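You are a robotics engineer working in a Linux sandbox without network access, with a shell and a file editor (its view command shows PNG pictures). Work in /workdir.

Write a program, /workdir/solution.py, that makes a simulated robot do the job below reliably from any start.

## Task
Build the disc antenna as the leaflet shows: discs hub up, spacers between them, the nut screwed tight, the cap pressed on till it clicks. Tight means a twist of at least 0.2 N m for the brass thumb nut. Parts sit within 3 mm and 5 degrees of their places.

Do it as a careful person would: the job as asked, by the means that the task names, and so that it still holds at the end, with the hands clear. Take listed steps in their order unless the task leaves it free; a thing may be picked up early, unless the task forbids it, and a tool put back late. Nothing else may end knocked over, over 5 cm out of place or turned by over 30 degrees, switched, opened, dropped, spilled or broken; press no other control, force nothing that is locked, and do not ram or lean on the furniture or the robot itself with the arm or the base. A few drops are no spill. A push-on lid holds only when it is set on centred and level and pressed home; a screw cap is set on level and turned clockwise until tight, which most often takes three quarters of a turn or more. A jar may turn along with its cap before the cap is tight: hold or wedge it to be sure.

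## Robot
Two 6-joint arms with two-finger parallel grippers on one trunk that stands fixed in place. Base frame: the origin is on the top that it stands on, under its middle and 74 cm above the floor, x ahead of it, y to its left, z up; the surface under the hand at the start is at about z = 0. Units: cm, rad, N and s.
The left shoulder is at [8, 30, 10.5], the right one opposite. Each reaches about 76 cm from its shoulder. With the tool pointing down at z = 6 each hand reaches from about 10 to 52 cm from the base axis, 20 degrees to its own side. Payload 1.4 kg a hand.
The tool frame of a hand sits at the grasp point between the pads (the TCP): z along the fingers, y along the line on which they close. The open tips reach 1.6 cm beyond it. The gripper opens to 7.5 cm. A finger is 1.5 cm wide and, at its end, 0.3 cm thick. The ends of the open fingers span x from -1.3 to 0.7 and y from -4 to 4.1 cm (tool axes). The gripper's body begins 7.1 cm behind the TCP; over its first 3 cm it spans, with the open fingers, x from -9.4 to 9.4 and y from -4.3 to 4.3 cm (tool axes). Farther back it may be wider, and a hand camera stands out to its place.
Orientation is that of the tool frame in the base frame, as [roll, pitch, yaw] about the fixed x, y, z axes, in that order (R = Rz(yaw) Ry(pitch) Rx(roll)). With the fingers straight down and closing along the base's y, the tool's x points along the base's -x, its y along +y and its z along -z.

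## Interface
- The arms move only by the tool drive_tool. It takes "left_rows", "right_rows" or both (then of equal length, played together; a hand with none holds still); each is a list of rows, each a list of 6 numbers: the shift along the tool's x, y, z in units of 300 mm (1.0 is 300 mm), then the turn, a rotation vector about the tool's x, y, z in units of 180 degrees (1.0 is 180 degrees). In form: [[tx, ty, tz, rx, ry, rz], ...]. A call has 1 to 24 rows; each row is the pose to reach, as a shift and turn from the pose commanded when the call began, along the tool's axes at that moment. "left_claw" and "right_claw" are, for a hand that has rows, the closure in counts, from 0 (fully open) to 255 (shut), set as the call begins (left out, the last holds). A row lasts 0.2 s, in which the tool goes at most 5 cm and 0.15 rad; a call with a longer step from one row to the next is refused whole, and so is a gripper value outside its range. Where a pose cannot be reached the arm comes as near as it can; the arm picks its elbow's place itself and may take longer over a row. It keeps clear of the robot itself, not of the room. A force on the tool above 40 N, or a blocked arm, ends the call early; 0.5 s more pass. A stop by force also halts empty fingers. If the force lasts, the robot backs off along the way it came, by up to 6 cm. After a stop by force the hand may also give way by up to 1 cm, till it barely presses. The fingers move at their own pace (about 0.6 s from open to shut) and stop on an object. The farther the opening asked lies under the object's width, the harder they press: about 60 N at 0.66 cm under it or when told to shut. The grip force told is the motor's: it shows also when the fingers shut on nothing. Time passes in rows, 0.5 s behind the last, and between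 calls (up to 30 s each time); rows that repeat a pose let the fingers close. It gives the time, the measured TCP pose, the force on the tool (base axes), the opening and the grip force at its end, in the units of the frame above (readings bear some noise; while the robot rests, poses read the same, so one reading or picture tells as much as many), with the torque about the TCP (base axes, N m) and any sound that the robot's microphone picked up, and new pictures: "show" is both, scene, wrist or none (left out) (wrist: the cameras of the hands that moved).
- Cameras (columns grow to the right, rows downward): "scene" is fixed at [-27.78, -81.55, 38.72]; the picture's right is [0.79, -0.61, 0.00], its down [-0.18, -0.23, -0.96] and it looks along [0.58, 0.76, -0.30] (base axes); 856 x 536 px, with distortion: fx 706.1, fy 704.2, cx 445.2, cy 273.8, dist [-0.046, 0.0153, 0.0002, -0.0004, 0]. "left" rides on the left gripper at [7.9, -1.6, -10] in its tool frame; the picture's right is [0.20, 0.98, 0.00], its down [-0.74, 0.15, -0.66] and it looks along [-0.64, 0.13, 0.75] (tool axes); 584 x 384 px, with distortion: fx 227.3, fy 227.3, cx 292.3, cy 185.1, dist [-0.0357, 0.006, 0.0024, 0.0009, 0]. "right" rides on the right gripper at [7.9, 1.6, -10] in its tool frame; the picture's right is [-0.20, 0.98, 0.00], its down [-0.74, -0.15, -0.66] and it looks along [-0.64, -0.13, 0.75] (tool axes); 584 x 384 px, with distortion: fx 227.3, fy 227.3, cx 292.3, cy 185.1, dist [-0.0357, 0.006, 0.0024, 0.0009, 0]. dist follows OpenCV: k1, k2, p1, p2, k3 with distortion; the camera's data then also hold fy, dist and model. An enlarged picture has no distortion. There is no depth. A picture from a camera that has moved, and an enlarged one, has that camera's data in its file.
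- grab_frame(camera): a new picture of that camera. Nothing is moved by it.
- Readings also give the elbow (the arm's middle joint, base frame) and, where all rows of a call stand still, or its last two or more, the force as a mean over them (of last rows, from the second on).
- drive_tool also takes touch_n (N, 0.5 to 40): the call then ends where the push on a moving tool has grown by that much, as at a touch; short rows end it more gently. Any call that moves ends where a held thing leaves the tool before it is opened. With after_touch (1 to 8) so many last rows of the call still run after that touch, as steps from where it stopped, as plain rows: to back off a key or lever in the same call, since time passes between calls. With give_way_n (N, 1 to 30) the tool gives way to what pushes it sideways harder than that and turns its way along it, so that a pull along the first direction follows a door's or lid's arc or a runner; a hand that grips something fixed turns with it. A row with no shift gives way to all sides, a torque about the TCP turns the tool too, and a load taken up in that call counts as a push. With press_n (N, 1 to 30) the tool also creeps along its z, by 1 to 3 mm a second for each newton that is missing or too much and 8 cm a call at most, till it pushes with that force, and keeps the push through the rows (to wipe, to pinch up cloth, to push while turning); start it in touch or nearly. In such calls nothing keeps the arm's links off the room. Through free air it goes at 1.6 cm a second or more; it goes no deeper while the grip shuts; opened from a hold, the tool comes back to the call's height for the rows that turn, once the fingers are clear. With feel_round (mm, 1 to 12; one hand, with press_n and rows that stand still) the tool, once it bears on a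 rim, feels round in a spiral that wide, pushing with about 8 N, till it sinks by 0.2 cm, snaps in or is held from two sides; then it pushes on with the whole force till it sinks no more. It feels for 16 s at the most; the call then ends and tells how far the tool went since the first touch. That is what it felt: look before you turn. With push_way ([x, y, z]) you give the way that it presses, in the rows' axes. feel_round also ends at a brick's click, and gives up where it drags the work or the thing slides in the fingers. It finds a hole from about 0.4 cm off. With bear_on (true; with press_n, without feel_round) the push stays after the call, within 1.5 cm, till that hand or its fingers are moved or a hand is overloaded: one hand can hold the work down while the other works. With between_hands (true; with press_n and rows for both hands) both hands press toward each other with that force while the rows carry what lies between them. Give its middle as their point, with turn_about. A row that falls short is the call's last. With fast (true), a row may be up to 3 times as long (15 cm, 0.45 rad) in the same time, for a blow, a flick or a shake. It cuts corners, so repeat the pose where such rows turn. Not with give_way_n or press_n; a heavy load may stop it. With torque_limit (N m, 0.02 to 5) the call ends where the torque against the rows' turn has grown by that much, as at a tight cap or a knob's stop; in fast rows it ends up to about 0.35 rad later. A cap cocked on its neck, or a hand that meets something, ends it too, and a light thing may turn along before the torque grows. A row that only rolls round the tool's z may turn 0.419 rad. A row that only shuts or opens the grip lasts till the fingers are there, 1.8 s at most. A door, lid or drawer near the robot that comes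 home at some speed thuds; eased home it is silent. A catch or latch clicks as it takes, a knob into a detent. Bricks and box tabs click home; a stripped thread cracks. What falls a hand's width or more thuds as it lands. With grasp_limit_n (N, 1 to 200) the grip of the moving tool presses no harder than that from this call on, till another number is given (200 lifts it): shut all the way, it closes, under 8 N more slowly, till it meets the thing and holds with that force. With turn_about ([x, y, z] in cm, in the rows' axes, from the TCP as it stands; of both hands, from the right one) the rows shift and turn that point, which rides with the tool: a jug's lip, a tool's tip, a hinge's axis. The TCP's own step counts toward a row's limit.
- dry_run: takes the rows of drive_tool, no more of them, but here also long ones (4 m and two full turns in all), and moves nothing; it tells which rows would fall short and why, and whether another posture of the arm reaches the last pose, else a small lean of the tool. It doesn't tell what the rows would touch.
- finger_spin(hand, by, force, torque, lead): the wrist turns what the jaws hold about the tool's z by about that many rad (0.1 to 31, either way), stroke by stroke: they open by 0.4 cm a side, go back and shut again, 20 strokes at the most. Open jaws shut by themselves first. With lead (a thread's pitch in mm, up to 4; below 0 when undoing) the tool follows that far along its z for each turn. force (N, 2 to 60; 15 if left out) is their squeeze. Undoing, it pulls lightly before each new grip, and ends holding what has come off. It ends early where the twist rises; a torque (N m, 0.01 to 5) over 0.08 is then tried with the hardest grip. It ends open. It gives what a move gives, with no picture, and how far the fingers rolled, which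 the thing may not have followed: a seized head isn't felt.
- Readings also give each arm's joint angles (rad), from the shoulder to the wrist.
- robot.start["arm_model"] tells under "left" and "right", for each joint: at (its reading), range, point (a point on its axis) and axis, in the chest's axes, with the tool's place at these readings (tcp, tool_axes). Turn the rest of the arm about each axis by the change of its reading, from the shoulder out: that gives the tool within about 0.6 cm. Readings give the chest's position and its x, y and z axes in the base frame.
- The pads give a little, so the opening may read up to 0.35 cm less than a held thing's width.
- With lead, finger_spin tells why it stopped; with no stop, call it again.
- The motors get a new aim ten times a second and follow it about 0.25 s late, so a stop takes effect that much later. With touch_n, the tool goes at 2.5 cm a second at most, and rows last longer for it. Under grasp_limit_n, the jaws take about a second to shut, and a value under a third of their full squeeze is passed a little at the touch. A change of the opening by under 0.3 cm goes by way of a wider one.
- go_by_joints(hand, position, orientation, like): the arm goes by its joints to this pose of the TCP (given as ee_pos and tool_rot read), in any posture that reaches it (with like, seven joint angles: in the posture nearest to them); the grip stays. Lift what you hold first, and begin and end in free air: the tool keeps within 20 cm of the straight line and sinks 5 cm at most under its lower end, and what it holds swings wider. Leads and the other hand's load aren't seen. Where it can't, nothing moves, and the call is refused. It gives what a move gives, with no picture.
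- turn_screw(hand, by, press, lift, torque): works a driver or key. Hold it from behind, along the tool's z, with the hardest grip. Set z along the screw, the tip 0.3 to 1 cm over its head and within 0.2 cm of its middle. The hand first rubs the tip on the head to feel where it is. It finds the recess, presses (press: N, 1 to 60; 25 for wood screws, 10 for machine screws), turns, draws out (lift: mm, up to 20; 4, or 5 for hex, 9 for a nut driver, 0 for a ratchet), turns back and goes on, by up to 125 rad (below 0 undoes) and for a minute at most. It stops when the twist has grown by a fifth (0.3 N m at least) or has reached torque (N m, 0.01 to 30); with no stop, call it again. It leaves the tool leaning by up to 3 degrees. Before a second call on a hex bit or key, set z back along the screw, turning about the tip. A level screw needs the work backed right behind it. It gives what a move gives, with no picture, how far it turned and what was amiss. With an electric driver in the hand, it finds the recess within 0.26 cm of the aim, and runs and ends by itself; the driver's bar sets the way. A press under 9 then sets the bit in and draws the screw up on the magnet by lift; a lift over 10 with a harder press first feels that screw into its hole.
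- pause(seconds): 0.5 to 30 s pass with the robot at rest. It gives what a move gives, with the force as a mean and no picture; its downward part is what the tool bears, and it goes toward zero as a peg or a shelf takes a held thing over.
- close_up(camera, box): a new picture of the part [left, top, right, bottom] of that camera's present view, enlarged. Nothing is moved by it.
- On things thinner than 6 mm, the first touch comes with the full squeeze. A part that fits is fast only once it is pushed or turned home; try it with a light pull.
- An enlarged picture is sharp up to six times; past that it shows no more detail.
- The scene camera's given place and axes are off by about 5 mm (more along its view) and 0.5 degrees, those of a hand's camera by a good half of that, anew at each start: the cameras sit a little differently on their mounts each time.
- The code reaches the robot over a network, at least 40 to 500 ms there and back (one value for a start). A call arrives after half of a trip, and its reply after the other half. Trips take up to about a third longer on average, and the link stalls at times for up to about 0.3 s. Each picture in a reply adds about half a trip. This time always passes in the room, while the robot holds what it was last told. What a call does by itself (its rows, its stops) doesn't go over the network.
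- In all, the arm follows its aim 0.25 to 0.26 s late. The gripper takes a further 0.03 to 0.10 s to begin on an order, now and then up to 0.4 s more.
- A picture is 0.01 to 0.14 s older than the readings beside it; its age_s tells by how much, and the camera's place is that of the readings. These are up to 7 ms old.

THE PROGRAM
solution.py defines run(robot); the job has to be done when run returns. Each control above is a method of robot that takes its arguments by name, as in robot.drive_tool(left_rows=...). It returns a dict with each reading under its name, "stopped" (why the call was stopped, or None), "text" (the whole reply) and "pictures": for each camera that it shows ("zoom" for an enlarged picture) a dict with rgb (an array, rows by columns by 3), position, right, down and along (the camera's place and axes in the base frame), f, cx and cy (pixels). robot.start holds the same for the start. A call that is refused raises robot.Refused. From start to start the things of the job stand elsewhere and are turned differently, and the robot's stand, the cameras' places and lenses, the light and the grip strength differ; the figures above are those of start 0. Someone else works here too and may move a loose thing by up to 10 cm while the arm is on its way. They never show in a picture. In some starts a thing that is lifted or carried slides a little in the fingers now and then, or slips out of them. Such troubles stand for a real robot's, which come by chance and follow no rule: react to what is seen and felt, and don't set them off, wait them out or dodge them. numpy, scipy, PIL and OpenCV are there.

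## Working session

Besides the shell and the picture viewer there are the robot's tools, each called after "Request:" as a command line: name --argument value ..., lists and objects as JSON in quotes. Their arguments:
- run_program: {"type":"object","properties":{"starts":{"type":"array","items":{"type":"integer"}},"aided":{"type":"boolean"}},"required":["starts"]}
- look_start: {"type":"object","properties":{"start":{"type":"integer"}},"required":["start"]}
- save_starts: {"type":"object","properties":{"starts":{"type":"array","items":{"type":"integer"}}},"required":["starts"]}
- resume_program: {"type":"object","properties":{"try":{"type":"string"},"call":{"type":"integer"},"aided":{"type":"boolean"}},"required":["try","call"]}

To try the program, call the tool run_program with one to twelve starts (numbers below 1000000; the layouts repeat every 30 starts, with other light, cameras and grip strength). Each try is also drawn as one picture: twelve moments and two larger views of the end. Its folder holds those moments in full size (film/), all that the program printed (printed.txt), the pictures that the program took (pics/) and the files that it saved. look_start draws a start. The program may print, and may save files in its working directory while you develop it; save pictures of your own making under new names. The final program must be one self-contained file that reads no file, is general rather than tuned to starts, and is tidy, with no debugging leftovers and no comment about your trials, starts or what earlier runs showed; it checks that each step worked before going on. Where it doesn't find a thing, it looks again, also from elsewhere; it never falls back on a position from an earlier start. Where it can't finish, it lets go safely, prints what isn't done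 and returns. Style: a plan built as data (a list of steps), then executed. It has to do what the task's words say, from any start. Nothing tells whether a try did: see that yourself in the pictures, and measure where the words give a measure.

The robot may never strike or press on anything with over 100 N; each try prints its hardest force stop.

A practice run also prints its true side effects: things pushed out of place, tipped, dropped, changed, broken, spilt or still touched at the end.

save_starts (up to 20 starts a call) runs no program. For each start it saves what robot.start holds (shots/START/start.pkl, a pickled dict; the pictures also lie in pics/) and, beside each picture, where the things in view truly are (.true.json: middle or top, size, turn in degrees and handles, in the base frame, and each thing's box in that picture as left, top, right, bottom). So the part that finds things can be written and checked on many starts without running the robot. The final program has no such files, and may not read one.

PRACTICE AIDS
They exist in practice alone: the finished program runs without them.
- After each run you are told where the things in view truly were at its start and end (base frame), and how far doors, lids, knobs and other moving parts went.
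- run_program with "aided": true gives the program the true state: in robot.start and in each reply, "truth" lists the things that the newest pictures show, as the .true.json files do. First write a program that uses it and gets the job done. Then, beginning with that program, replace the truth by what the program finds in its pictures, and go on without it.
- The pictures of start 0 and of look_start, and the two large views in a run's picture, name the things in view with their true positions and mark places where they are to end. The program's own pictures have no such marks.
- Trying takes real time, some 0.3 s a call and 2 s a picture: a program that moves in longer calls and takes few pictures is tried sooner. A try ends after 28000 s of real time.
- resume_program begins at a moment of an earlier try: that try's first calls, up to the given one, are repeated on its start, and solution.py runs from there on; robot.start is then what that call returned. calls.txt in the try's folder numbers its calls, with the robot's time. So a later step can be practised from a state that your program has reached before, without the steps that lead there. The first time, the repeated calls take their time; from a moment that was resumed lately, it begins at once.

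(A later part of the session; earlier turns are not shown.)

```bash
cd /workdir; cat src/a_geom.py src/b_shapes.py
```

```text
import cv2
import numpy as np
from scipy import ndimage
from scipy.spatial.transform import Rotation

UP = np.array([0.0, 0.0, 1.0])
DEG = np.pi / 180
norm, inverse = np.linalg.norm, np.linalg.inv


# ---------------------------------------------------------------- geometry

def unit(v):
    return v / norm(v, axis=-1, keepdims=True)


def spin(rotvec):
    return cv2.Rodrigues(np.asarray(rotvec, float))[0]


def rotvec(R):
    return Rotation.from_matrix(R).as_rotvec()


def swing(a, b):
    """The shortest turn that takes the direction a to b."""
    c = np.cross(a, b)
    return spin(c * np.arctan2(norm(c), a @ b) / max(norm(c), 1e-12))


def angle(a, b):
    return np.arctan2(norm(np.cross(a, b)), a @ b)


def upright_frame(axis):
    return swing(UP, axis) if axis[2] > -0.999999 else np.diag([1.0, -1.0, -1.0])


def heading(azimuth):
    return np.array([np.cos(azimuth), np.sin(azimuth), 0.0])


def leaning(azimuth, lean):
    """Tool axes for fingers that point down and lean toward an azimuth, closing level."""
    return spin(UP * azimuth) @ spin([0, -lean, 0]) @ np.diag([-1.0, 1.0, -1.0])


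def pose_of(position, axes):
    pose = np.eye(4)
    pose[:3, :3], pose[:3, 3] = axes, position
    return pose


def carry(pose, points):
    return np.asarray(points) @ pose[:3, :3].T + pose[:3, 3]


def shifted(pose, shift):
    return pose_of(pose[:3, 3] + shift, pose[:3, :3])


def turn_about(point, turn):
    return pose_of(point - turn @ point, turn)


def gap_between(a, b):
    """The shift and the turn, in base axes, that take pose a to pose b."""
    return np.r_[b[:3, 3] - a[:3, 3], rotvec(b[:3, :3] @ a[:3, :3].T)]


def nudged(pose, gap):
    return pose_of(pose[:3, 3] + gap[:3], spin(gap[3:]) @ pose[:3, :3])


def off_segment(points, a, b):
    """Distances of points from the segment from a to b."""
    share = np.clip((points - a) @ (b - a) / max((b - a) @ (b - a), 1e-9), 0, 1)
    return norm(points - a - share[..., None] * (b - a), axis=-1)


# ---------------------------------------------------------------- finding shapes in pictures

class View:
    """A picture with its camera, placed in some frame."""

    def __init__(self, picture, eye, axes):
        self.picture, self.eye, self.axes = picture, eye, axes
        self.rgb = picture["rgb"].astype(np.float32)
        self.size = np.array(self.rgb.shape[1::-1])
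        self.focal = np.array([picture["f"], picture.get("fy", picture["f"])])
        self.centre = np.array([picture["cx"], picture["cy"]])
        self.dist = np.asarray(picture.get("dist", np.zeros(5)), float)
        self.blocked = np.zeros(self.rgb.shape[:2], np.float32)

    def bend(self, xy):
        k1, k2, p1, p2, k3 = self.dist
        x, y = xy[..., 0], xy[..., 1]
        r2 = np.minimum(x * x + y * y, 4.0)
        radial = 1 + r2 * (k1 + r2 * (k2 + r2 * k3))
        return np.stack([x * radial + 2 * p1 * x * y + p2 * (r2 + 2 * x * x),
                         y * radial + 2 * p2 * x * y + p1 * (r2 + 2 * y * y)], -1)

    def project(self, points):
        local = (np.asarray(points) - self.eye) @ self.axes
        return self.bend(local[..., :2] / np.maximum(local[..., 2:], 0.1)) * self.focal + self.centre

    def rays(self, pixels):
        seen = (np.asarray(pixels, float) - self.centre) / self.focal
        xy = seen
        for _ in range(5):
            xy = xy + seen - self.bend(xy)
        return unit(np.concatenate([xy, np.ones_like(xy[..., :1])], -1)) @ self.axes.T

    def on_level(self, pixels, z):
        rays = self.rays(pixels)
        return self.eye + rays * (z - self.eye[2]) / np.minimum(rays[..., 2:], -0.02)

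    def inside(self, pixels, margin=0):
        return np.all((pixels >= margin) & (pixels <= self.size - 1 - margin), -1)

    def clear(self, pixels, margin=0):
        return self.inside(pixels, margin) & (sample(self.blocked, pixels) == 0)

    def cover(self, bodies):
        """The part of the picture that convex bodies, each given by its points, take up."""
        mask = np.zeros(self.rgb.shape[:2], np.uint8)
        for body in bodies:
            pixels = np.clip(self.project(body), -3000, 3000)
            cv2.fillConvexPoly(mask, cv2.convexHull(np.int32(pixels * 16)), 1, shift=4)
        return mask

    def block(self, bodies, margin=3):
        """Leave out of every search what these bodies hide."""
        self.blocked[cv2.dilate(self.cover(bodies), np.ones((2 * margin + 1,) * 2, np.uint8)) > 0] = 1

    def scale(self, point):
        """Pixels to the centimetre at a point."""
        return self.focal[0] / max((point - self.eye) @ self.axes[:, 2], 0.1)


def sample(image, pixels):
    flat = pixels.reshape(len(pixels), -1, 2).astype(np.float32)
    values = cv2.remap(image, flat, None, cv2.INTER_LINEAR, borderMode=cv2.BORDER_REPLICATE)
    return values.reshape(pixels.shape[:-1] + image.shape[2:])


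class Solid:
    """A turned part: cones (radius below, radius above, from, to) and further rings (radius, height)."""

    def __init__(self, cones, rings=(), rims=True):
        self.cones = cones
        self.rings = sorted(set(rings) | {rim for c in cones for rim in ((c[0], c[2]), (c[1], c[3])) if rims})
        self.radius = max(max(c[:2]) for c in cones)
        self.height = max(c[3] for c in cones)
        self.middle = (self.height + min(c[2] for c in cones)) / 2

    def hides(self, points, eye):
        """Which points, in the part's own axes, lie behind or in it."""
        way = eye - points
        way[:, 2] = np.where(np.abs(way[:, 2]) < 1e-6, 1e-6, way[:, 2])
        nearest = -(points[:, :2] * way[:, :2]).sum(1) / np.maximum((way[:, :2] ** 2).sum(1), 1e-9)
        hidden = np.zeros(len(points), bool)
        for r0, r1, z0, z1 in self.cones:
            a, b = (z0 + 0.002 - points[:, 2]) / way[:, 2], (z1 - 0.002 - points[:, 2]) / way[:, 2]
            first, last = np.maximum(np.minimum(a, b), 0), np.maximum(a, b)
            for t in (first, last, np.clip(nearest, first, last)):
                p = points + way * t[:, None]
                radius = r0 + (r1 - r0) * (p[:, 2] - z0) / (z1 - z0)
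                hidden |= (last > first) & (norm(p[:, :2], axis=1) < radius - 0.002)
        return hidden

    def edges(self, base, axis, eye, step):
        """Visible edge points about a step apart, and their directions."""
        frame = upright_frame(axis)
        eye = (eye - base) @ frame
        facing = np.arctan2(eye[1], eye[0])
        arcs = [(r, z, np.linspace(0, 2 * np.pi, int(np.clip(2 * np.pi * r / step, 16, 200)), endpoint=False))
                for r, z in self.rings]
        points = [np.c_[r * np.cos(a), r * np.sin(a), 0 * a + z] for r, z, a in arcs]
        ways = [np.c_[-np.sin(a), np.cos(a), 0 * a] for _, _, a in arcs]
        for r0, r1, z0, z1 in self.cones:
            at_eye = (r0 + (r1 - r0) * (eye[2] - z0) / (z1 - z0)) / max(norm(eye[:2]), 1e-6)
            count = int((z1 - z0) / step)
            if abs(at_eye) < 1 and count:
                t = (np.arange(count)[:, None] + 0.5) / count
                for side in (-1, 1):
                    out = heading(facing + side * np.arccos(at_eye))
                    low, high = out * r0 + UP * z0, out * r1 + UP * z1
                    points.append(low + (high - low) * t)
                    ways.append(np.tile(unit(high - low), (count, 1)))
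        points, ways = np.vstack(points), np.vstack(ways)
        seen = ~self.hides(points, eye)
        return base + points[seen] @ frame.T, ways[seen] @ frame.T

    def bodies(self, base, axis):
        ring = np.array([heading(a) for a in np.arange(40) * np.pi / 20])
        return [base + np.vstack([ring * r0 + UP * z0, ring * r1 + UP * z1]) @ upright_frame(axis).T
                for r0, r1, z0, z1 in self.cones]


def edge_candidates(image, pixels, normals, reach):
    """For each pixel, the offsets along its normal at which the picture has edges, and their strength."""
    steps = np.arange(-reach - 1, reach + 1.01, 0.5)
    along = np.array([-1.5, 0, 1.5])[:, None] * (normals[:, None, None, ::-1] * [1, -1])
    cuts = sample(image, pixels[:, None, None] + steps[:, None, None] * normals[:, None, None] + along).mean(2)
    slope = norm(ndimage.gaussian_filter1d(cuts, 1.4, axis=1, order=1, mode="nearest"), axis=2) * 2
    before, here, after = slope[:, :-2], slope[:, 1:-1], slope[:, 2:]
    peak = (here > before) & (here >= after)
    offsets = steps[1:-1] + 0.25 * (before - after) / np.minimum(before - 2 * here + after, -1e-6)
    strength = np.where(peak & (here > 1.5), (here - 1.5) / (np.abs(here) + 6.0), 0)
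    best = np.argsort(-strength, 1)[:, :6]
    return np.take_along_axis(offsets, best, 1), np.take_along_axis(strength, best, 1)


def rigid_slopes(view, points, ways, pivot):
    """Pixels and normals of edge points, and their shift along the normal for a small rigid motion."""
    pixels = view.project(points)
    normals = unit(view.project(points + 0.01 * ways) - pixels + 1e-9)[:, ::-1] * [1, -1]
    shift = np.stack([((view.project(points + 0.01 * e) - pixels) * normals).sum(1) * 100
                      for e in np.eye(3)], 1)
    return pixels, normals, np.hstack([shift, np.cross(points - pivot, shift)])


def settle_edges(slopes, offsets, strength, prior, pull, start, widths):
    """Soft matching of model edges to picture edges, ever narrower; gives the motion and its certainty."""
    motion = start
    for width in widths:
        for _ in range(3):
            miss = offsets - (slopes @ motion)[:, None]
            odds = strength * np.exp(-0.5 * (miss / width) ** 2)
            share = odds / (odds.sum(1, keepdims=True) + 0.08)
            weight = share.sum(1) / (3 * width) ** 2
            certainty = (slopes.T * weight) @ slopes
            motion = np.linalg.solve(certainty + prior,
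                                     slopes.T @ (share * offsets).sum(1) / (3 * width) ** 2 + prior @ pull)
    miss = offsets - (slopes @ motion)[:, None]
    support = (np.minimum(strength / 0.4, 1) * np.exp(-0.5 * (miss / 1.0) ** 2)).max(1)
    return motion, certainty, support


class Fit:
    """Where a part is: the middle of its underside, its axis, and the share of its edges that were found."""

    def __init__(self, base, axis, score=0.0, certainty=None):
        self.base, self.axis, self.score, self.certainty = base, axis, score, certainty

    def carried(self, pose):
        return Fit(carry(pose, self.base), pose[:3, :3] @ self.axis, self.score)


def nodding(view, base, axis):
    """The motion in which a part tips toward the camera."""
    return np.r_[0, 0, 0, unit(np.cross(axis, view.eye - base))]


def fit_solid(view, solid, base, axis, shift_sd, turn_sd, reach, nod_sd=np.inf):
    """Lay a part's edges on those of the picture, starting at most reach pixels off."""
    nod = nodding(view, base, axis) / nod_sd
    prior = np.diag(1 / np.r_[np.ones(3) * shift_sd, np.ones(3) * turn_sd] ** 2) + np.outer(nod, nod)
    middle = first_middle = base + axis * solid.middle
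    first_axis, fit = axis, Fit(base, axis)
    for reach in (reach, max(reach / 2, 3), 3):
        points, ways = solid.edges(fit.base, fit.axis, view.eye, 4 / view.scale(middle))
        pixels, normals, slopes = rigid_slopes(view, points, ways, middle)
        usable = view.clear(pixels, 3)
        if usable.sum() < 12:
            return Fit(base, axis)
        offsets, strength = edge_candidates(view.rgb, pixels[usable], normals[usable], reach)
        motion, certainty, support = settle_edges(
            slopes[usable], offsets, strength, prior, np.r_[first_middle - middle, np.cross(fit.axis, first_axis)],
            np.zeros(6), np.geomspace(reach / 2, 0.6, 5))
        middle, new_axis = middle + motion[:3], spin(motion[3:]) @ fit.axis
        fit = Fit(middle - new_axis * solid.middle, new_axis, support.mean(), certainty)
    return fit


def edge_field(image):
    """The direction of the picture's edges as a doubled angle, of length one where they are strong."""
    smooth = cv2.GaussianBlur(image, (0, 0), 1.0)
    gx, gy = cv2.Sobel(smooth, -1, 1, 0) / 8, cv2.Sobel(smooth, -1, 0, 1) / 8
    xx, yy, xy = (gx * gx).sum(2), (gy * gy).sum(2), (gx * gy).sum(2)
    return np.dstack([xx - yy, 2 * xy]) / (xx + yy + 12)[..., None]


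def likely_places(view, solid, base, axis, spread, count=3):
    """Slide a part's outline over the picture, nearer and farther too, up to spread cm from a guess."""
    middle = base + axis * solid.middle
    scale, distance = view.scale(middle), norm(middle - view.eye)
    shrink = max(1.0, solid.radius * scale / 45)
    field = edge_field(cv2.resize(view.rgb, None, fx=1 / shrink, fy=1 / shrink, interpolation=cv2.INTER_AREA))
    field *= 1 - cv2.resize(view.blocked, field.shape[1::-1])[..., None]
    reach = int(spread * scale / shrink) + 2
    margin = 2 * reach + 1
    field = np.pad(field, ((margin, margin), (margin, margin), (0, 0)))
    extent = max(2 * solid.radius, 2 * (solid.height - solid.middle)) * scale / shrink
    steps = int(spread / distance * extent / 4)
    found = []
    for depth in distance + np.arange(-steps, steps + 1) * 4 * distance / extent:
        centre = view.eye + unit(middle - view.eye) * depth
        points, ways = solid.edges(centre - axis * solid.middle, axis, view.eye, 4 * shrink / scale)
        pixels = view.project(points)
        way = unit(view.project(points + 0.01 * ways) - pixels + 1e-9)
        doubled = np.float32(np.c_[way[:, 1] ** 2 - way[:, 0] ** 2, -2 * way[:, 0] * way[:, 1]])
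        corners = np.int32(np.round((pixels + 0.5) / shrink - 0.5)) + margin - reach
        usable = np.all((corners >= 0) & (corners + margin <= field.shape[1::-1]), 1)
        score = np.zeros((margin, margin), np.float32)
        for (x, y), direction in zip(corners[usable], doubled[usable]):
            score += field[y:y + margin, x:x + margin] @ direction / len(points)
        for _ in range(count):
            _, best, _, (x, y) = cv2.minMaxLoc(score)
            pixel = view.project(centre) + np.array([x - reach, y - reach]) * shrink
            found.append((best, pixel, view.eye + view.rays(pixel) * depth - axis * solid.middle))
            cv2.circle(score, (x, y), 5, -1, -1)
    places = []
    for _, pixel, place in sorted(found, key=lambda f: -f[0]):
        if len(places) < count and all(norm(pixel - p) > 5 * shrink for p, _ in places):
            places.append((pixel, place))
    return [place for _, place in places], 5 * shrink


def find_solid(view, solid, base, axis, spread, turn_sd):
    """The best fit of a part within spread cm of a guess."""
    places, reach = likely_places(view, solid, base, axis, spread)
    return max((fit_solid(view, solid, place, axis, 1.0, turn_sd, reach) for place in places),
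               key=lambda fit: fit.score)


# ---------------------------------------------------------------- the rod and the fingers

GROOVES = -0.26 - 0.1 * np.arange(27)
THREAD_END = -2.985
SHAFT = Solid([(0.295, 0.295, -2.95, -0.35)], rims=False)
ROD_END = Solid([(0.295, 0.295, -2.95, -0.3), (0.24, 0.195, -0.3, 0.0)], [(0.195, 0.0)], rims=False)


def match_thread(view, fit, spread, step):
    """Shift a rod along itself and along the view until its grooves and their ends meet the picture's."""
    tip, axis = fit.base, fit.axis
    toward = unit(np.cross(np.cross(axis, view.eye - tip), axis))
    a = np.linspace(-0.7, 0.7, 21)[:, None]
    heights = np.arange(-3.6 - spread, 0.6 + spread, 0.004)
    pixels = view.project(tip + heights[:, None, None] * axis
                          + 0.28 * (toward * np.cos(a) + np.cross(axis, toward) * np.sin(a)))
    seen = view.clear(pixels, 1).all(1)
    light = np.log(sample(view.rgb, pixels).sum(-1) + 30).mean(1)
    dark = ndimage.gaussian_filter1d(light, 10) - light
    dip = dark - (np.roll(dark, 12) + np.roll(dark, -12)) / 2
    groove, end = (np.tanh(dip / 0.04) - 0.4) * seen, 2 * np.tanh(dark / 0.25) * seen
    front = tip + 0.26 * toward + axis * SHAFT.middle
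    stretch = np.exp(np.arange(-spread, spread, step) / norm(front - view.eye))[:, None, None]
    shift = np.arange(-spread, spread, step / 4)[:, None]

    def total(values, places):
        return np.interp(SHAFT.middle + shift + (places - SHAFT.middle) / stretch, heights, values).sum(2)

    score = total(groove, GROOVES) + total(end, np.array([THREAD_END]))
    i, j = np.unravel_index(score.argmax(), score.shape)
    moved = view.eye + (front + axis * shift[j, 0] - view.eye) * stretch[i, 0, 0]
    return Fit(tip + moved - front, axis, score[i, j])


def find_rod(view, tip, axis, spread):
    """The threaded end of the rod within spread cm of a guess, or None. The fit's base is the rod's tip.

    The grooves tell the range, given how the rod tips toward the camera; that is left as guessed.
    """
    def sides(place, shift_sd):
        return fit_solid(view, SHAFT, place, axis, shift_sd, 3 * DEG, 8, 0.02 * DEG)

    places, _ = likely_places(view, ROD_END, tip, axis, spread, 5)
    rough = max((match_thread(view, sides(place, 0.2), spread + 0.3, 0.04) for place in places), key=lambda f: f.score)
    outline = sides(rough.base, 0.08)
    fit = match_thread(view, outline, 0.35, 0.01)
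    if fit.score < 4 or outline.score < 0.35:
        return None
    sight = view.eye - fit.base - fit.axis * ROD_END.middle
    side = nodding(view, fit.base, fit.axis)[3:]
    slips = np.array([np.r_[sight / np.tan(angle(sight, fit.axis)), side] * 5 * DEG,
                      np.r_[0, 0, 0, np.cross(side, fit.axis)] * 0.2 * DEG, np.r_[0, 0, 0, fit.axis],
                      np.r_[unit(sight) * 0.04, 0, 0, 0], np.r_[side * 0.02, 0, 0, 0], np.r_[fit.axis * 0.08, 0, 0, 0]])
    fit.certainty = inverse(slips.T @ slips)
    return fit


class Fingertip:
    """The outline of a finger's end, from the middle of its pad, in tool axes."""

    radius, middle, height = 0.4, 0.8, 1.6
    LINES = np.array([[[0.59, 0, 1.55], [-0.46, 0, 1.57]], [[-0.46, 0, 1.57], [-1.4, 0, 0.57]],
                      [[0.64, 0.262, 1.49], [0.68, 0.51, 0.0]], [[0.59, 0.01, 1.55], [0.59, 0.24, 1.56]]])
    SECTIONS = [(1.57, -0.46, 0.65, 0.29), (-0.6, -2.5, 0.8, 0.65), (-3.5, -5.5, 1.0, 1.8), (-6.5, -9.4, 1.2, 2.7)]

    def __init__(self, side):
        self.mirror = np.array([1.0, side, 1.0])

    def edges(self, base, axis, eye, step):
        points, ways = [], []
        for a, b in self.LINES * self.mirror:
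            t = np.linspace(0.1, 0.9, 3 + int(norm(b - a) / step))[:, None]
            points.append(base + a + (b - a) * t)
            ways.append(unit(b - a) + 0 * t)
        return np.vstack(points), np.vstack(ways)

    def pad(self, width):
        return np.array([0.0, width / 2, 0.0]) * self.mirror

    def bodies(self, width):
        cuts = [[[x, y, z] for x in (back, front) for y in (0, thick)] for z, back, front, thick in self.SECTIONS]
        return [np.array(a + b) * self.mirror + self.pad(width) for a, b in zip(cuts, cuts[1:])]


FINGERS = (Fingertip(1), Fingertip(-1))
RAIL = np.array([[x, y, z] for x in (-9.4, 1.2) for y in (-4.8, 4.8) for z in (-5.6, -11.0)])
PAD_CORNER = np.array([0.59, 0.0, 1.55])


# ---------------------------------------------------------------- the parts

class Kind:
    """A kind of part: its shape and colour, the diameter that is gripped, and how low the fingers reach on it."""

    def __init__(self, name, solid, colour, width, grip_level, axis_sd):
        self.name, self.solid, self.colour = name, solid, colour
        self.width, self.grip_level, self.axis_sd = width, grip_level, axis_sd * DEG
        self.seated = round(solid.height, 1)


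def disc(name, radius, colour):
    solid = Solid([(radius, radius, 0, 0.15), (0.79, 0.79, 0.15, 1.19)], [(0.33, 1.19), (0.385, 1.19)])
    return Kind(name, solid, colour, 1.58, 0.3, 0.2)


LARGE_DISC = disc("large silver disc", 4.8, "pale")
COPPER_DISC = disc("copper disc", 3.4, "copper")
GOLD_DISC = disc("gold disc", 2.7, "gold")
SMALL_DISC = disc("small silver disc", 2.1, "pale")
WHITE_SPACER = Kind("white spacer", Solid([(0.75, 0.75, 0, 1.09)], [(0.36, 1.09)]), "pale", 1.5, 0.2, 1.5)
BLACK_SPACER = Kind("black spacer", Solid([(0.75, 0.75, 0, 2.01)], [(0.39, 2.01)]), "black", 1.5, 0.8, 1.0)
NUT = Kind("brass thumb nut", Solid([(0.8, 0.8, 0, 0.45), (1.28, 1.28, 0.45, 1.4)], [(0.33, 1.4)]),
           "gold", 2.56, 0.35, 1.0)
CAP = Kind("red cap", Solid([(0.7, 0.7, 0, 1.34), (0.7, 0.53, 1.34, 1.61)], [(0.7, 1.11)]), "red", 1.4, 0.45, 5.0)
KINDS = (LARGE_DISC, COPPER_DISC, GOLD_DISC, SMALL_DISC, WHITE_SPACER, BLACK_SPACER, NUT, CAP)

TRAY_FLOOR, FOOT_SIDE, FOOT_TOP, COLLAR_TOP, ROD_TOP = 0.4, 11.0, 1.5, 2.7, 20.7


def hand_grey(view):
    """The colour in which the grey rail of the hand shows in a whole picture."""
    return view.rgb[335:375, 230:350].reshape(-1, 3).mean(0) + 3


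def colour_masks(rgb, grey, seen):
    """Sort pixels by colour."""
    rgb = rgb + 3
    red = np.log(rgb[..., 0] / rgb[..., 1] * grey[1] / grey[0])
    blue = np.log(rgb[..., 2] / rgb[..., 1] * grey[1] / grey[2])
    bench = red < -0.13
    light = rgb[..., 1] / np.median(rgb[..., 1][seen & bench] if (seen & bench).any() else rgb[..., 1])
    warm = ~bench & (red - blue > 0.36)
    plain = ~bench & ~warm
    masks = {"pale": plain & (light > 0.85), "black": (plain & (light < 0.95)) | (~warm & (light < 0.45)),
             "red": warm & (red > 0.3) & (blue > -0.45 * red), "gold": warm & (blue < -1.8 * red),
             "copper": warm & (blue <= -0.45 * red) & (blue >= -1.8 * red),
             "tray": bench & (blue < 0.02), "table": bench & (blue >= 0.02)}
    return {name: mask & seen for name, mask in masks.items()}


class Map:
    """A whole picture laid out on a level plane, sorted by colour."""

    CORNER, SIZE, CELL = np.array([-2.0, -66.0]), (64, 132), 0.125

    def __init__(self, view, level):
        self.view, self.level = view, level
        grid = self.place(np.stack(np.indices([int(n / self.CELL) for n in self.SIZE]), -1))
        pixels = view.project(grid)
        way = grid - view.eye
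        self.seen = view.clear(pixels, 2) & (way @ view.axes[:, 2] > 0.5 * norm(way, axis=-1)) & (
            norm(way, axis=-1) < 2.6 * view.eye[2] + 5)
        self.masks = colour_masks(sample(view.rgb, pixels), hand_grey(view), self.seen)

    def place(self, cells):
        return np.concatenate([self.CORNER + cells * self.CELL, 0 * cells[..., :1] + self.level], -1)

    def share(self, mask, point, *radii):
        """How much of some circles round a point lies in a mask."""
        rings = np.array([[point + heading(a) * r for a in np.arange(24) * np.pi / 12] for r in radii])
        return sample(np.float32(mask), ((rings[..., :2] - self.CORNER) / self.CELL)[..., ::-1]).mean()

    def blots(self, mask):
        """The middles and radii of the round patches of a mask."""
        mask = ndimage.binary_closing(mask, iterations=1)
        holes, count = ndimage.label(~mask)
        mask |= (np.bincount(holes.ravel(), minlength=count + 1) * self.CELL ** 2 < 3.0)[holes]
        depth = cv2.GaussianBlur(cv2.distanceTransform(np.uint8(mask), cv2.DIST_L2, 5), (0, 0), 1.0) * self.CELL
        cells = np.argwhere((depth == ndimage.maximum_filter(depth, 9)) & (depth > 0.4) & (depth < 7))
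        blots = []
        for cell in sorted(cells, key=lambda c: -depth[tuple(c)]):
            if all(norm(self.place(cell) - point) > radius + 0.5 for point, radius in blots):
                blots.append((self.place(cell), depth[tuple(cell)] + 0.06))
        return blots

    def sightings(self):
        """What may be parts: (how doubtful, kind, where its underside would be on a tray), the surest first."""
        found = []
        patches = [(colour, self.masks[colour]) for colour in sorted({kind.colour for kind in KINDS})]
        for colour, mask in patches + [("pale", self.masks["pale"] | self.masks["table"])]:
            for point, radius in self.blots(mask):
                same, seen, tray, table = (self.share(m, point, 1.3 * radius + 0.6, 1.3 * radius + 1.3) for m in (
                    mask, self.seen, self.masks["tray"], self.masks["table"]))
                height = TRAY_FLOOR + (0.15 if radius > 1.7 else 0.8)
                base = self.view.on_level(self.view.project(point), height) * [1, 1, 0] + UP * TRAY_FLOOR
                for kind in KINDS:
                    misfit = abs(radius - kind.solid.radius) / (0.22 + 0.15 * kind.solid.radius)
                    doubt = misfit + 5 * same + 3 * (1 - seen) + 2 * (seen - tray - table) + 0.6 * table
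                    if kind.colour == colour and misfit < 1.5 and doubt < 2.5:
                        found.append((doubt, kind, base))
        sightings = []
        for doubt, kind, base in sorted(found, key=lambda f: f[0]):
            if all(other is not kind or norm(base - place) > 1.4 for _, other, place in sightings):
                sightings.append((doubt, kind, base))
        return sightings

    def foot(self):
        """How well the best dark square on the bench fits the antenna's foot, and its middle."""
        shrink = 4
        size = (self.seen.shape[1] // shrink, self.seen.shape[0] // shrink)
        dark, bench = (cv2.resize(np.float32(mask), size, interpolation=cv2.INTER_AREA) for mask in (
            self.masks["black"], self.masks["table"] | self.masks["tray"]))
        offsets = (np.stack(np.indices((41, 41)), -1) - 20) * shrink * self.CELL
        best = (0.0, None)
        for yaw in np.arange(0, 90, 7.5) * DEG:
            out = np.abs(offsets @ spin(UP * yaw)[:2, :2]).max(-1) - FOOT_SIDE / 2
            rim, around = np.float32((out < 0) & (out > -1.5)), np.float32((out > 0.5) & (out < 2.0))
            score = (cv2.filter2D(dark - bench, -1, rim / rim.sum(), borderType=cv2.BORDER_CONSTANT)
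                     + cv2.filter2D(bench - dark, -1, around / around.sum(), borderType=cv2.BORDER_CONSTANT)) / 2
            _, top, _, (column, row) = cv2.minMaxLoc(score)
            if top > best[0]:
                best = (top, self.place((np.array([row, column]) + 0.5) * shrink - 0.5))
        return best
```

```bash
cd /workdir; cat src/c_arm.py
```

```text
# ---------------------------------------------------------------- the arms

class Trouble(Exception):
    """A step did not work out; the message says what was seen or felt."""


class Chain:
    """The kinematics of an arm's six joints."""

    def __init__(self, model, chest):
        self.used = [i for i, axis in enumerate(model["axis"]) if norm(axis) > 0.5]
        self.at, self.limits = np.array(model["at"])[self.used], np.array(model["range"])[self.used]
        self.points = np.array(model["point"])[self.used] + chest
        self.axes = unit(np.array(model["axis"])[self.used])
        self.tool = pose_of(np.array(model["tcp"]) + chest, spin(rotvec(np.array(model["tool_axes"]).T)))

    def place(self, joints):
        """The axes of the joints, a point on each, and the tool's pose."""
        link, axes, points = np.eye(4), [], []
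        for axis, point, turn in zip(self.axes, self.points, joints - self.at):
            axes.append(link[:3, :3] @ axis)
            points.append(carry(link, point))
            link = link @ turn_about(point, spin(axis * turn))
        return np.array(axes), np.array(points), link @ self.tool

    def solve(self, pose, joints, spare=0.0):
        """The joint angles that come nearest to a pose, and whether they reach it."""
        weight = np.array([1, 1, 1, 20, 20, 20.0])
        for _ in range(30):
            axes, points, tool = self.place(joints)
            miss = gap_between(tool, pose) * weight
            slopes = np.hstack([np.cross(axes, tool[:3, 3] - points), axes]) * weight
            step = np.linalg.solve(slopes @ slopes.T + 0.3 * np.eye(6), slopes @ miss)
            before, joints = joints, np.clip(joints + step / max(1, np.abs(step).max() / 0.4),
                                             self.limits[:, 0] + spare, self.limits[:, 1] - spare)
            if norm(joints - before) < 1e-4:
                break
        return joints, norm(miss) < 0.05


class Arm:
    """An arm with its camera. Poses are those on the table, as far as the arm has learnt its own errors.

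    One filter holds these errors, each in units of its likely size, and last the place of the rod.
    """

    def __init__(self, robot, side):
        self.robot, self.side, self.sign = robot, side, 1 if side == "left" else -1
        self.chain = Chain(robot.start["arm_model"][side], np.array(robot.start["chest position"]))
        self.root = self.chain.points[0] * [1, 1, 0]
        self.read(robot.start)
        self.order = self.reading
        count = len(self.error_modes(self.joints)[0]) + 2
        self.errors, self.doubt = np.zeros(count), np.eye(count)
        self.lens = robot.start["pictures"][side]
        self.mount = inverse(self.reading) @ self.camera_pose(self.lens)
        self.mount_shift = np.zeros(3)
        self.held = None

    def read(self, reply):
        self.reply = reply
        self.reading = pose_of(reply[self.side + "_ee_pos"],
                               Rotation.from_euler("xyz", reply[self.side + "_tool_rot"]).as_matrix())
        self.joints = np.array(reply[self.side + "_joint angles"])[self.chain.used]
        self.width = reply[self.side + "_width"]

    # -------- learning its errors

    def error_modes(self, joints):
        """What each error does: a turn, a point on that turn's axis, and a shift.

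        The arm stands askew, its joints are offset and sag, the hand sits askew, and up at the rod all is a bit other.
        """
        axes, points, tool = self.chain.place(joints)
        tcp, nothing = tool[:3, 3], np.zeros(3)
        sags = (np.cross(tcp - points, -UP) * axes).sum(1) / 30 * [0, 0.5, 0.5, 0.5, 0, 0]
        raised = np.clip((tcp[2] - 9) / 5, 0, 1) * np.clip((tool[2, 2] + 0.98) / 0.06, 0, 1)
        turns = [(axis * size, self.root) for axis, size in zip(np.eye(3), (0.3, 0.5))]
        for axis, point, offset, sag in zip(axes, points, (0.4, 0.6, 0.8, 1.3, 1.6, 2.5), sags):
            turns += [(axis * offset, point), (axis * sag, point)]
        turns += [(axis * 0.3, tcp) for axis in (*tool[:3, :3].T, axes[3] * raised, np.cross(axes[3], UP) * raised)]
        shifts = [UP * 0.3, UP * 0.12 * raised, *tool[:3, :3].T * 0.15]
        return np.array([(turn * DEG, point, nothing) for turn, point in turns]
                        + [(nothing, nothing, shift) for shift in shifts]).swapaxes(0, 1)

    def correction(self, joints):
        """What takes a pose as it is read to the pose on the table."""
        turns, points, shifts = self.error_modes(joints)
        total = pose_of(self.errors[:-2] @ shifts, np.eye(3))
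        for turn, point in zip(turns * self.errors[:-2, None], points):
            if turn.any():
                total = total @ turn_about(point, spin(turn))
        return total

    @property
    def pose(self):
        return self.correction(self.joints) @ self.reading

    @property
    def rod(self):
        """Where this arm takes the rod's tip to be."""
        return np.r_[self.errors[-2:], ROD_TOP]

    def expect_rod(self, place):
        """Forget where the rod was; it is about here."""
        self.errors[-2:] = place[:2]
        self.doubt[-2:, :] = self.doubt[:, -2:] = 0
        self.doubt[-2:, -2:] = np.eye(2) * 3.0 ** 2

    def learn(self, fit, solid, level, axis_sd=0.0, on_rod=False, level_sd=0.0):
        """Learn from a thing that stands upright at a known level. Gives its fit anew, or None if it doesn't."""
        middle = fit.base + fit.axis * solid.middle
        turns, points, shifts = self.error_modes(self.joints)
        rows = slice(0 if on_rod else 2, 5)
        slopes = np.vstack([np.c_[np.cross(turns, middle - points) + shifts, turns[:, :2]], -np.eye(5)[:2]]).T[rows]
        miss = np.r_[np.r_[self.rod[:2], level + solid.middle] - middle, np.cross(fit.axis, UP)[:2]][rows]
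        blur = inverse(fit.certainty + np.diag([1, 1, 1, 1, 1, 1.0])) + np.diag([0, 0, level_sd, axis_sd, axis_sd, 0]) ** 2
        play = np.diag(np.repeat([0.05, 0.15 * DEG] if on_rod else [0.12, 0.35 * DEG], 3) ** 2)
        pull = np.linalg.solve(slopes @ self.doubt @ slopes.T + (blur + play)[rows, rows],
                               np.c_[miss, slopes @ self.doubt])
        print('      learn', miss * np.array([1, 1, 1, 57.3, 57.3])[rows], 'chi %.1f' % (miss @ pull[:, 0]))
        if miss @ pull[:, 0] > 35:
            return None
        before = self.correction(self.joints)
        self.errors = self.errors + self.doubt @ slopes.T @ pull[:, 0]
        self.doubt = self.doubt - self.doubt @ slopes.T @ pull[:, 1:]
        motion = blur[:, rows] @ pull[:, 0]
        axis = spin(motion[3:]) @ fit.axis
        return Fit(middle + motion[:3] - axis * solid.middle, axis, fit.score).carried(
            self.correction(self.joints) @ inverse(before))

    # -------- moving

    def joints_for(self, pose, near=None, spare=0.0):
        """The joint readings at a pose, and whether the arm reaches it with so much to spare."""
        if near is None:
            away = pose[:3, 3] - 15 * pose[:3, 2] - self.root
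            near = np.array([np.arctan2(away[1], away[0]), 0.3, 1.4, 0.9, 1.57, 0.0])
        for _ in range(2):
            near, reached = self.chain.solve(inverse(self.correction(near)) @ pose, near, spare)
        return near, reached

    def as_read(self, pose):
        return inverse(self.correction(self.joints_for(pose, self.joints)[0])) @ pose

    def drive(self, readings, opening=None, **limits):
        """Go through these poses, given as they are read. Tells whether nothing stopped the arm."""
        if opening is not None:
            limits[self.side + "_claw"] = int(np.clip(round((7.5 - opening) * 34), 0, 255))
        for first in range(0, len(readings), 24):
            steps = [inverse(self.order) @ pose for pose in readings[first:first + 24]]
            rows = [np.r_[step[:3, 3] / 30, rotvec(step[:3, :3]) / np.pi].tolist() for step in steps]
            self.read(self.robot.drive_tool(**{self.side + "_rows": rows}, **limits))
            if self.reply["stopped"] or "out of reach" in self.reply["text"]:
                self.order = self.reading
                return False
            self.order = readings[first:first + 24][-1]
        return True

    def line(self, start, end, step):
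        gap = gap_between(start, end)
        count = int(max(norm(gap[:3]) / step, norm(gap[3:]) / 0.12)) + 1
        return [nudged(start, gap * (i + 1) / count) for i in range(count)]

    def move(self, *poses, step=2.0, rest=2, make_up=0.6, **limits):
        """Go in straight lines, making up for a share of what the tool now lags."""
        self.order = nudged(self.order, make_up * gap_between(self.order, self.reading))
        readings = [self.order]
        for pose in poses:
            readings += self.line(readings[-1], self.as_read(pose), step)
        return self.drive(readings[1:] + readings[-1:] * rest, **limits)

    def travel(self, *poses, opening=None):
        """Go a long way, turning the joints evenly."""
        self.order = nudged(self.order, 0.6 * gap_between(self.order, self.reading))
        readings, joints = [self.order], self.joints
        for pose in poses:
            goal, _ = self.joints_for(pose)
            count = int(np.abs(goal - joints).max() / 0.05) + 1
            fine = [self.chain.place(joints + (goal - joints) * (i + 1) / count)[2] for i in range(count)]
            for here, ahead in zip(fine, fine[1:] + [None]):
                if ahead is None or len(self.line(readings[-1], ahead, 4.0)) > 1:
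                    readings += self.line(readings[-1], here, 4.0)
            joints = goal
        if not self.drive(readings[1:] + readings[-1:] * 2, opening):
            raise Trouble(f"the {self.side} arm was stopped on its way: {self.reply['stopped'] or 'out of reach'}")

    def grip(self, opening, **limits):
        self.drive([self.order] * 4, opening, **limits)

    # -------- looking

    @staticmethod
    def camera_pose(picture):
        axes = np.array([picture["right"], picture["down"], picture["along"]], float).T
        return pose_of(picture["position"], spin(rotvec(axes)))

    def view(self, picture, tool):
        camera = shifted(tool @ self.mount, -tool[:3, :3] @ self.mount_shift)
        view = View(picture, camera[:3, 3], camera[:3, :3])
        view.tool = tool
        return view

    def placed(self, picture, fingers=True):
        view = self.view(picture, self.correction(self.joints) @ self.camera_pose(picture) @ inverse(self.mount))
        if fingers:
            view.block([carry(view.tool, body) for body in [RAIL] + FINGERS[0].bodies(self.width)
                        + FINGERS[1].bodies(self.width)])
        return view

    def look(self):
        return self.placed(self.robot.grab_frame(camera=self.side)["pictures"][self.side])

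    def look_at(self, points, margin, fingers=True):
        """An enlarged picture of these points and so many cm around them."""
        wide = self.view(self.lens, self.pose)
        pixels = wide.project(points)
        border = margin * wide.scale(np.mean(points, 0))
        low, high = pixels.min(0) - border, pixels.max(0) + border
        size = wide.size * np.clip(((high - low) / wide.size).max(), 1 / 6, 1)
        corner = np.clip((low + high - size) / 2, 0, wide.size - size)
        box = [int(round(v)) for v in (*corner, *(corner + size))]
        return self.placed(self.robot.close_up(camera=self.side, box=box)["pictures"]["zoom"], fingers)

    def find_own_fingers(self):
        """Measure where the camera sits against the open fingers. Tells whether both were seen well."""
        certainty, pull = np.eye(3) / 0.3 ** 2, np.zeros(3)
        for finger in FINGERS:
            pad = finger.pad(self.width)
            picture = self.look_at(carry(self.pose, [pad + [0, 0, 0.9]]), 0, fingers=False).picture
            fit = find_solid(self.view(picture, np.eye(4)), finger, pad, UP, 1.1, 1e-3)
            if fit.score < 0.7:
                return False
            certainty += fit.certainty[:3, :3]
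            pull += fit.certainty[:3, :3] @ (fit.base - pad)
        self.mount_shift = self.mount_shift + np.linalg.solve(certainty, pull)
        return True
```

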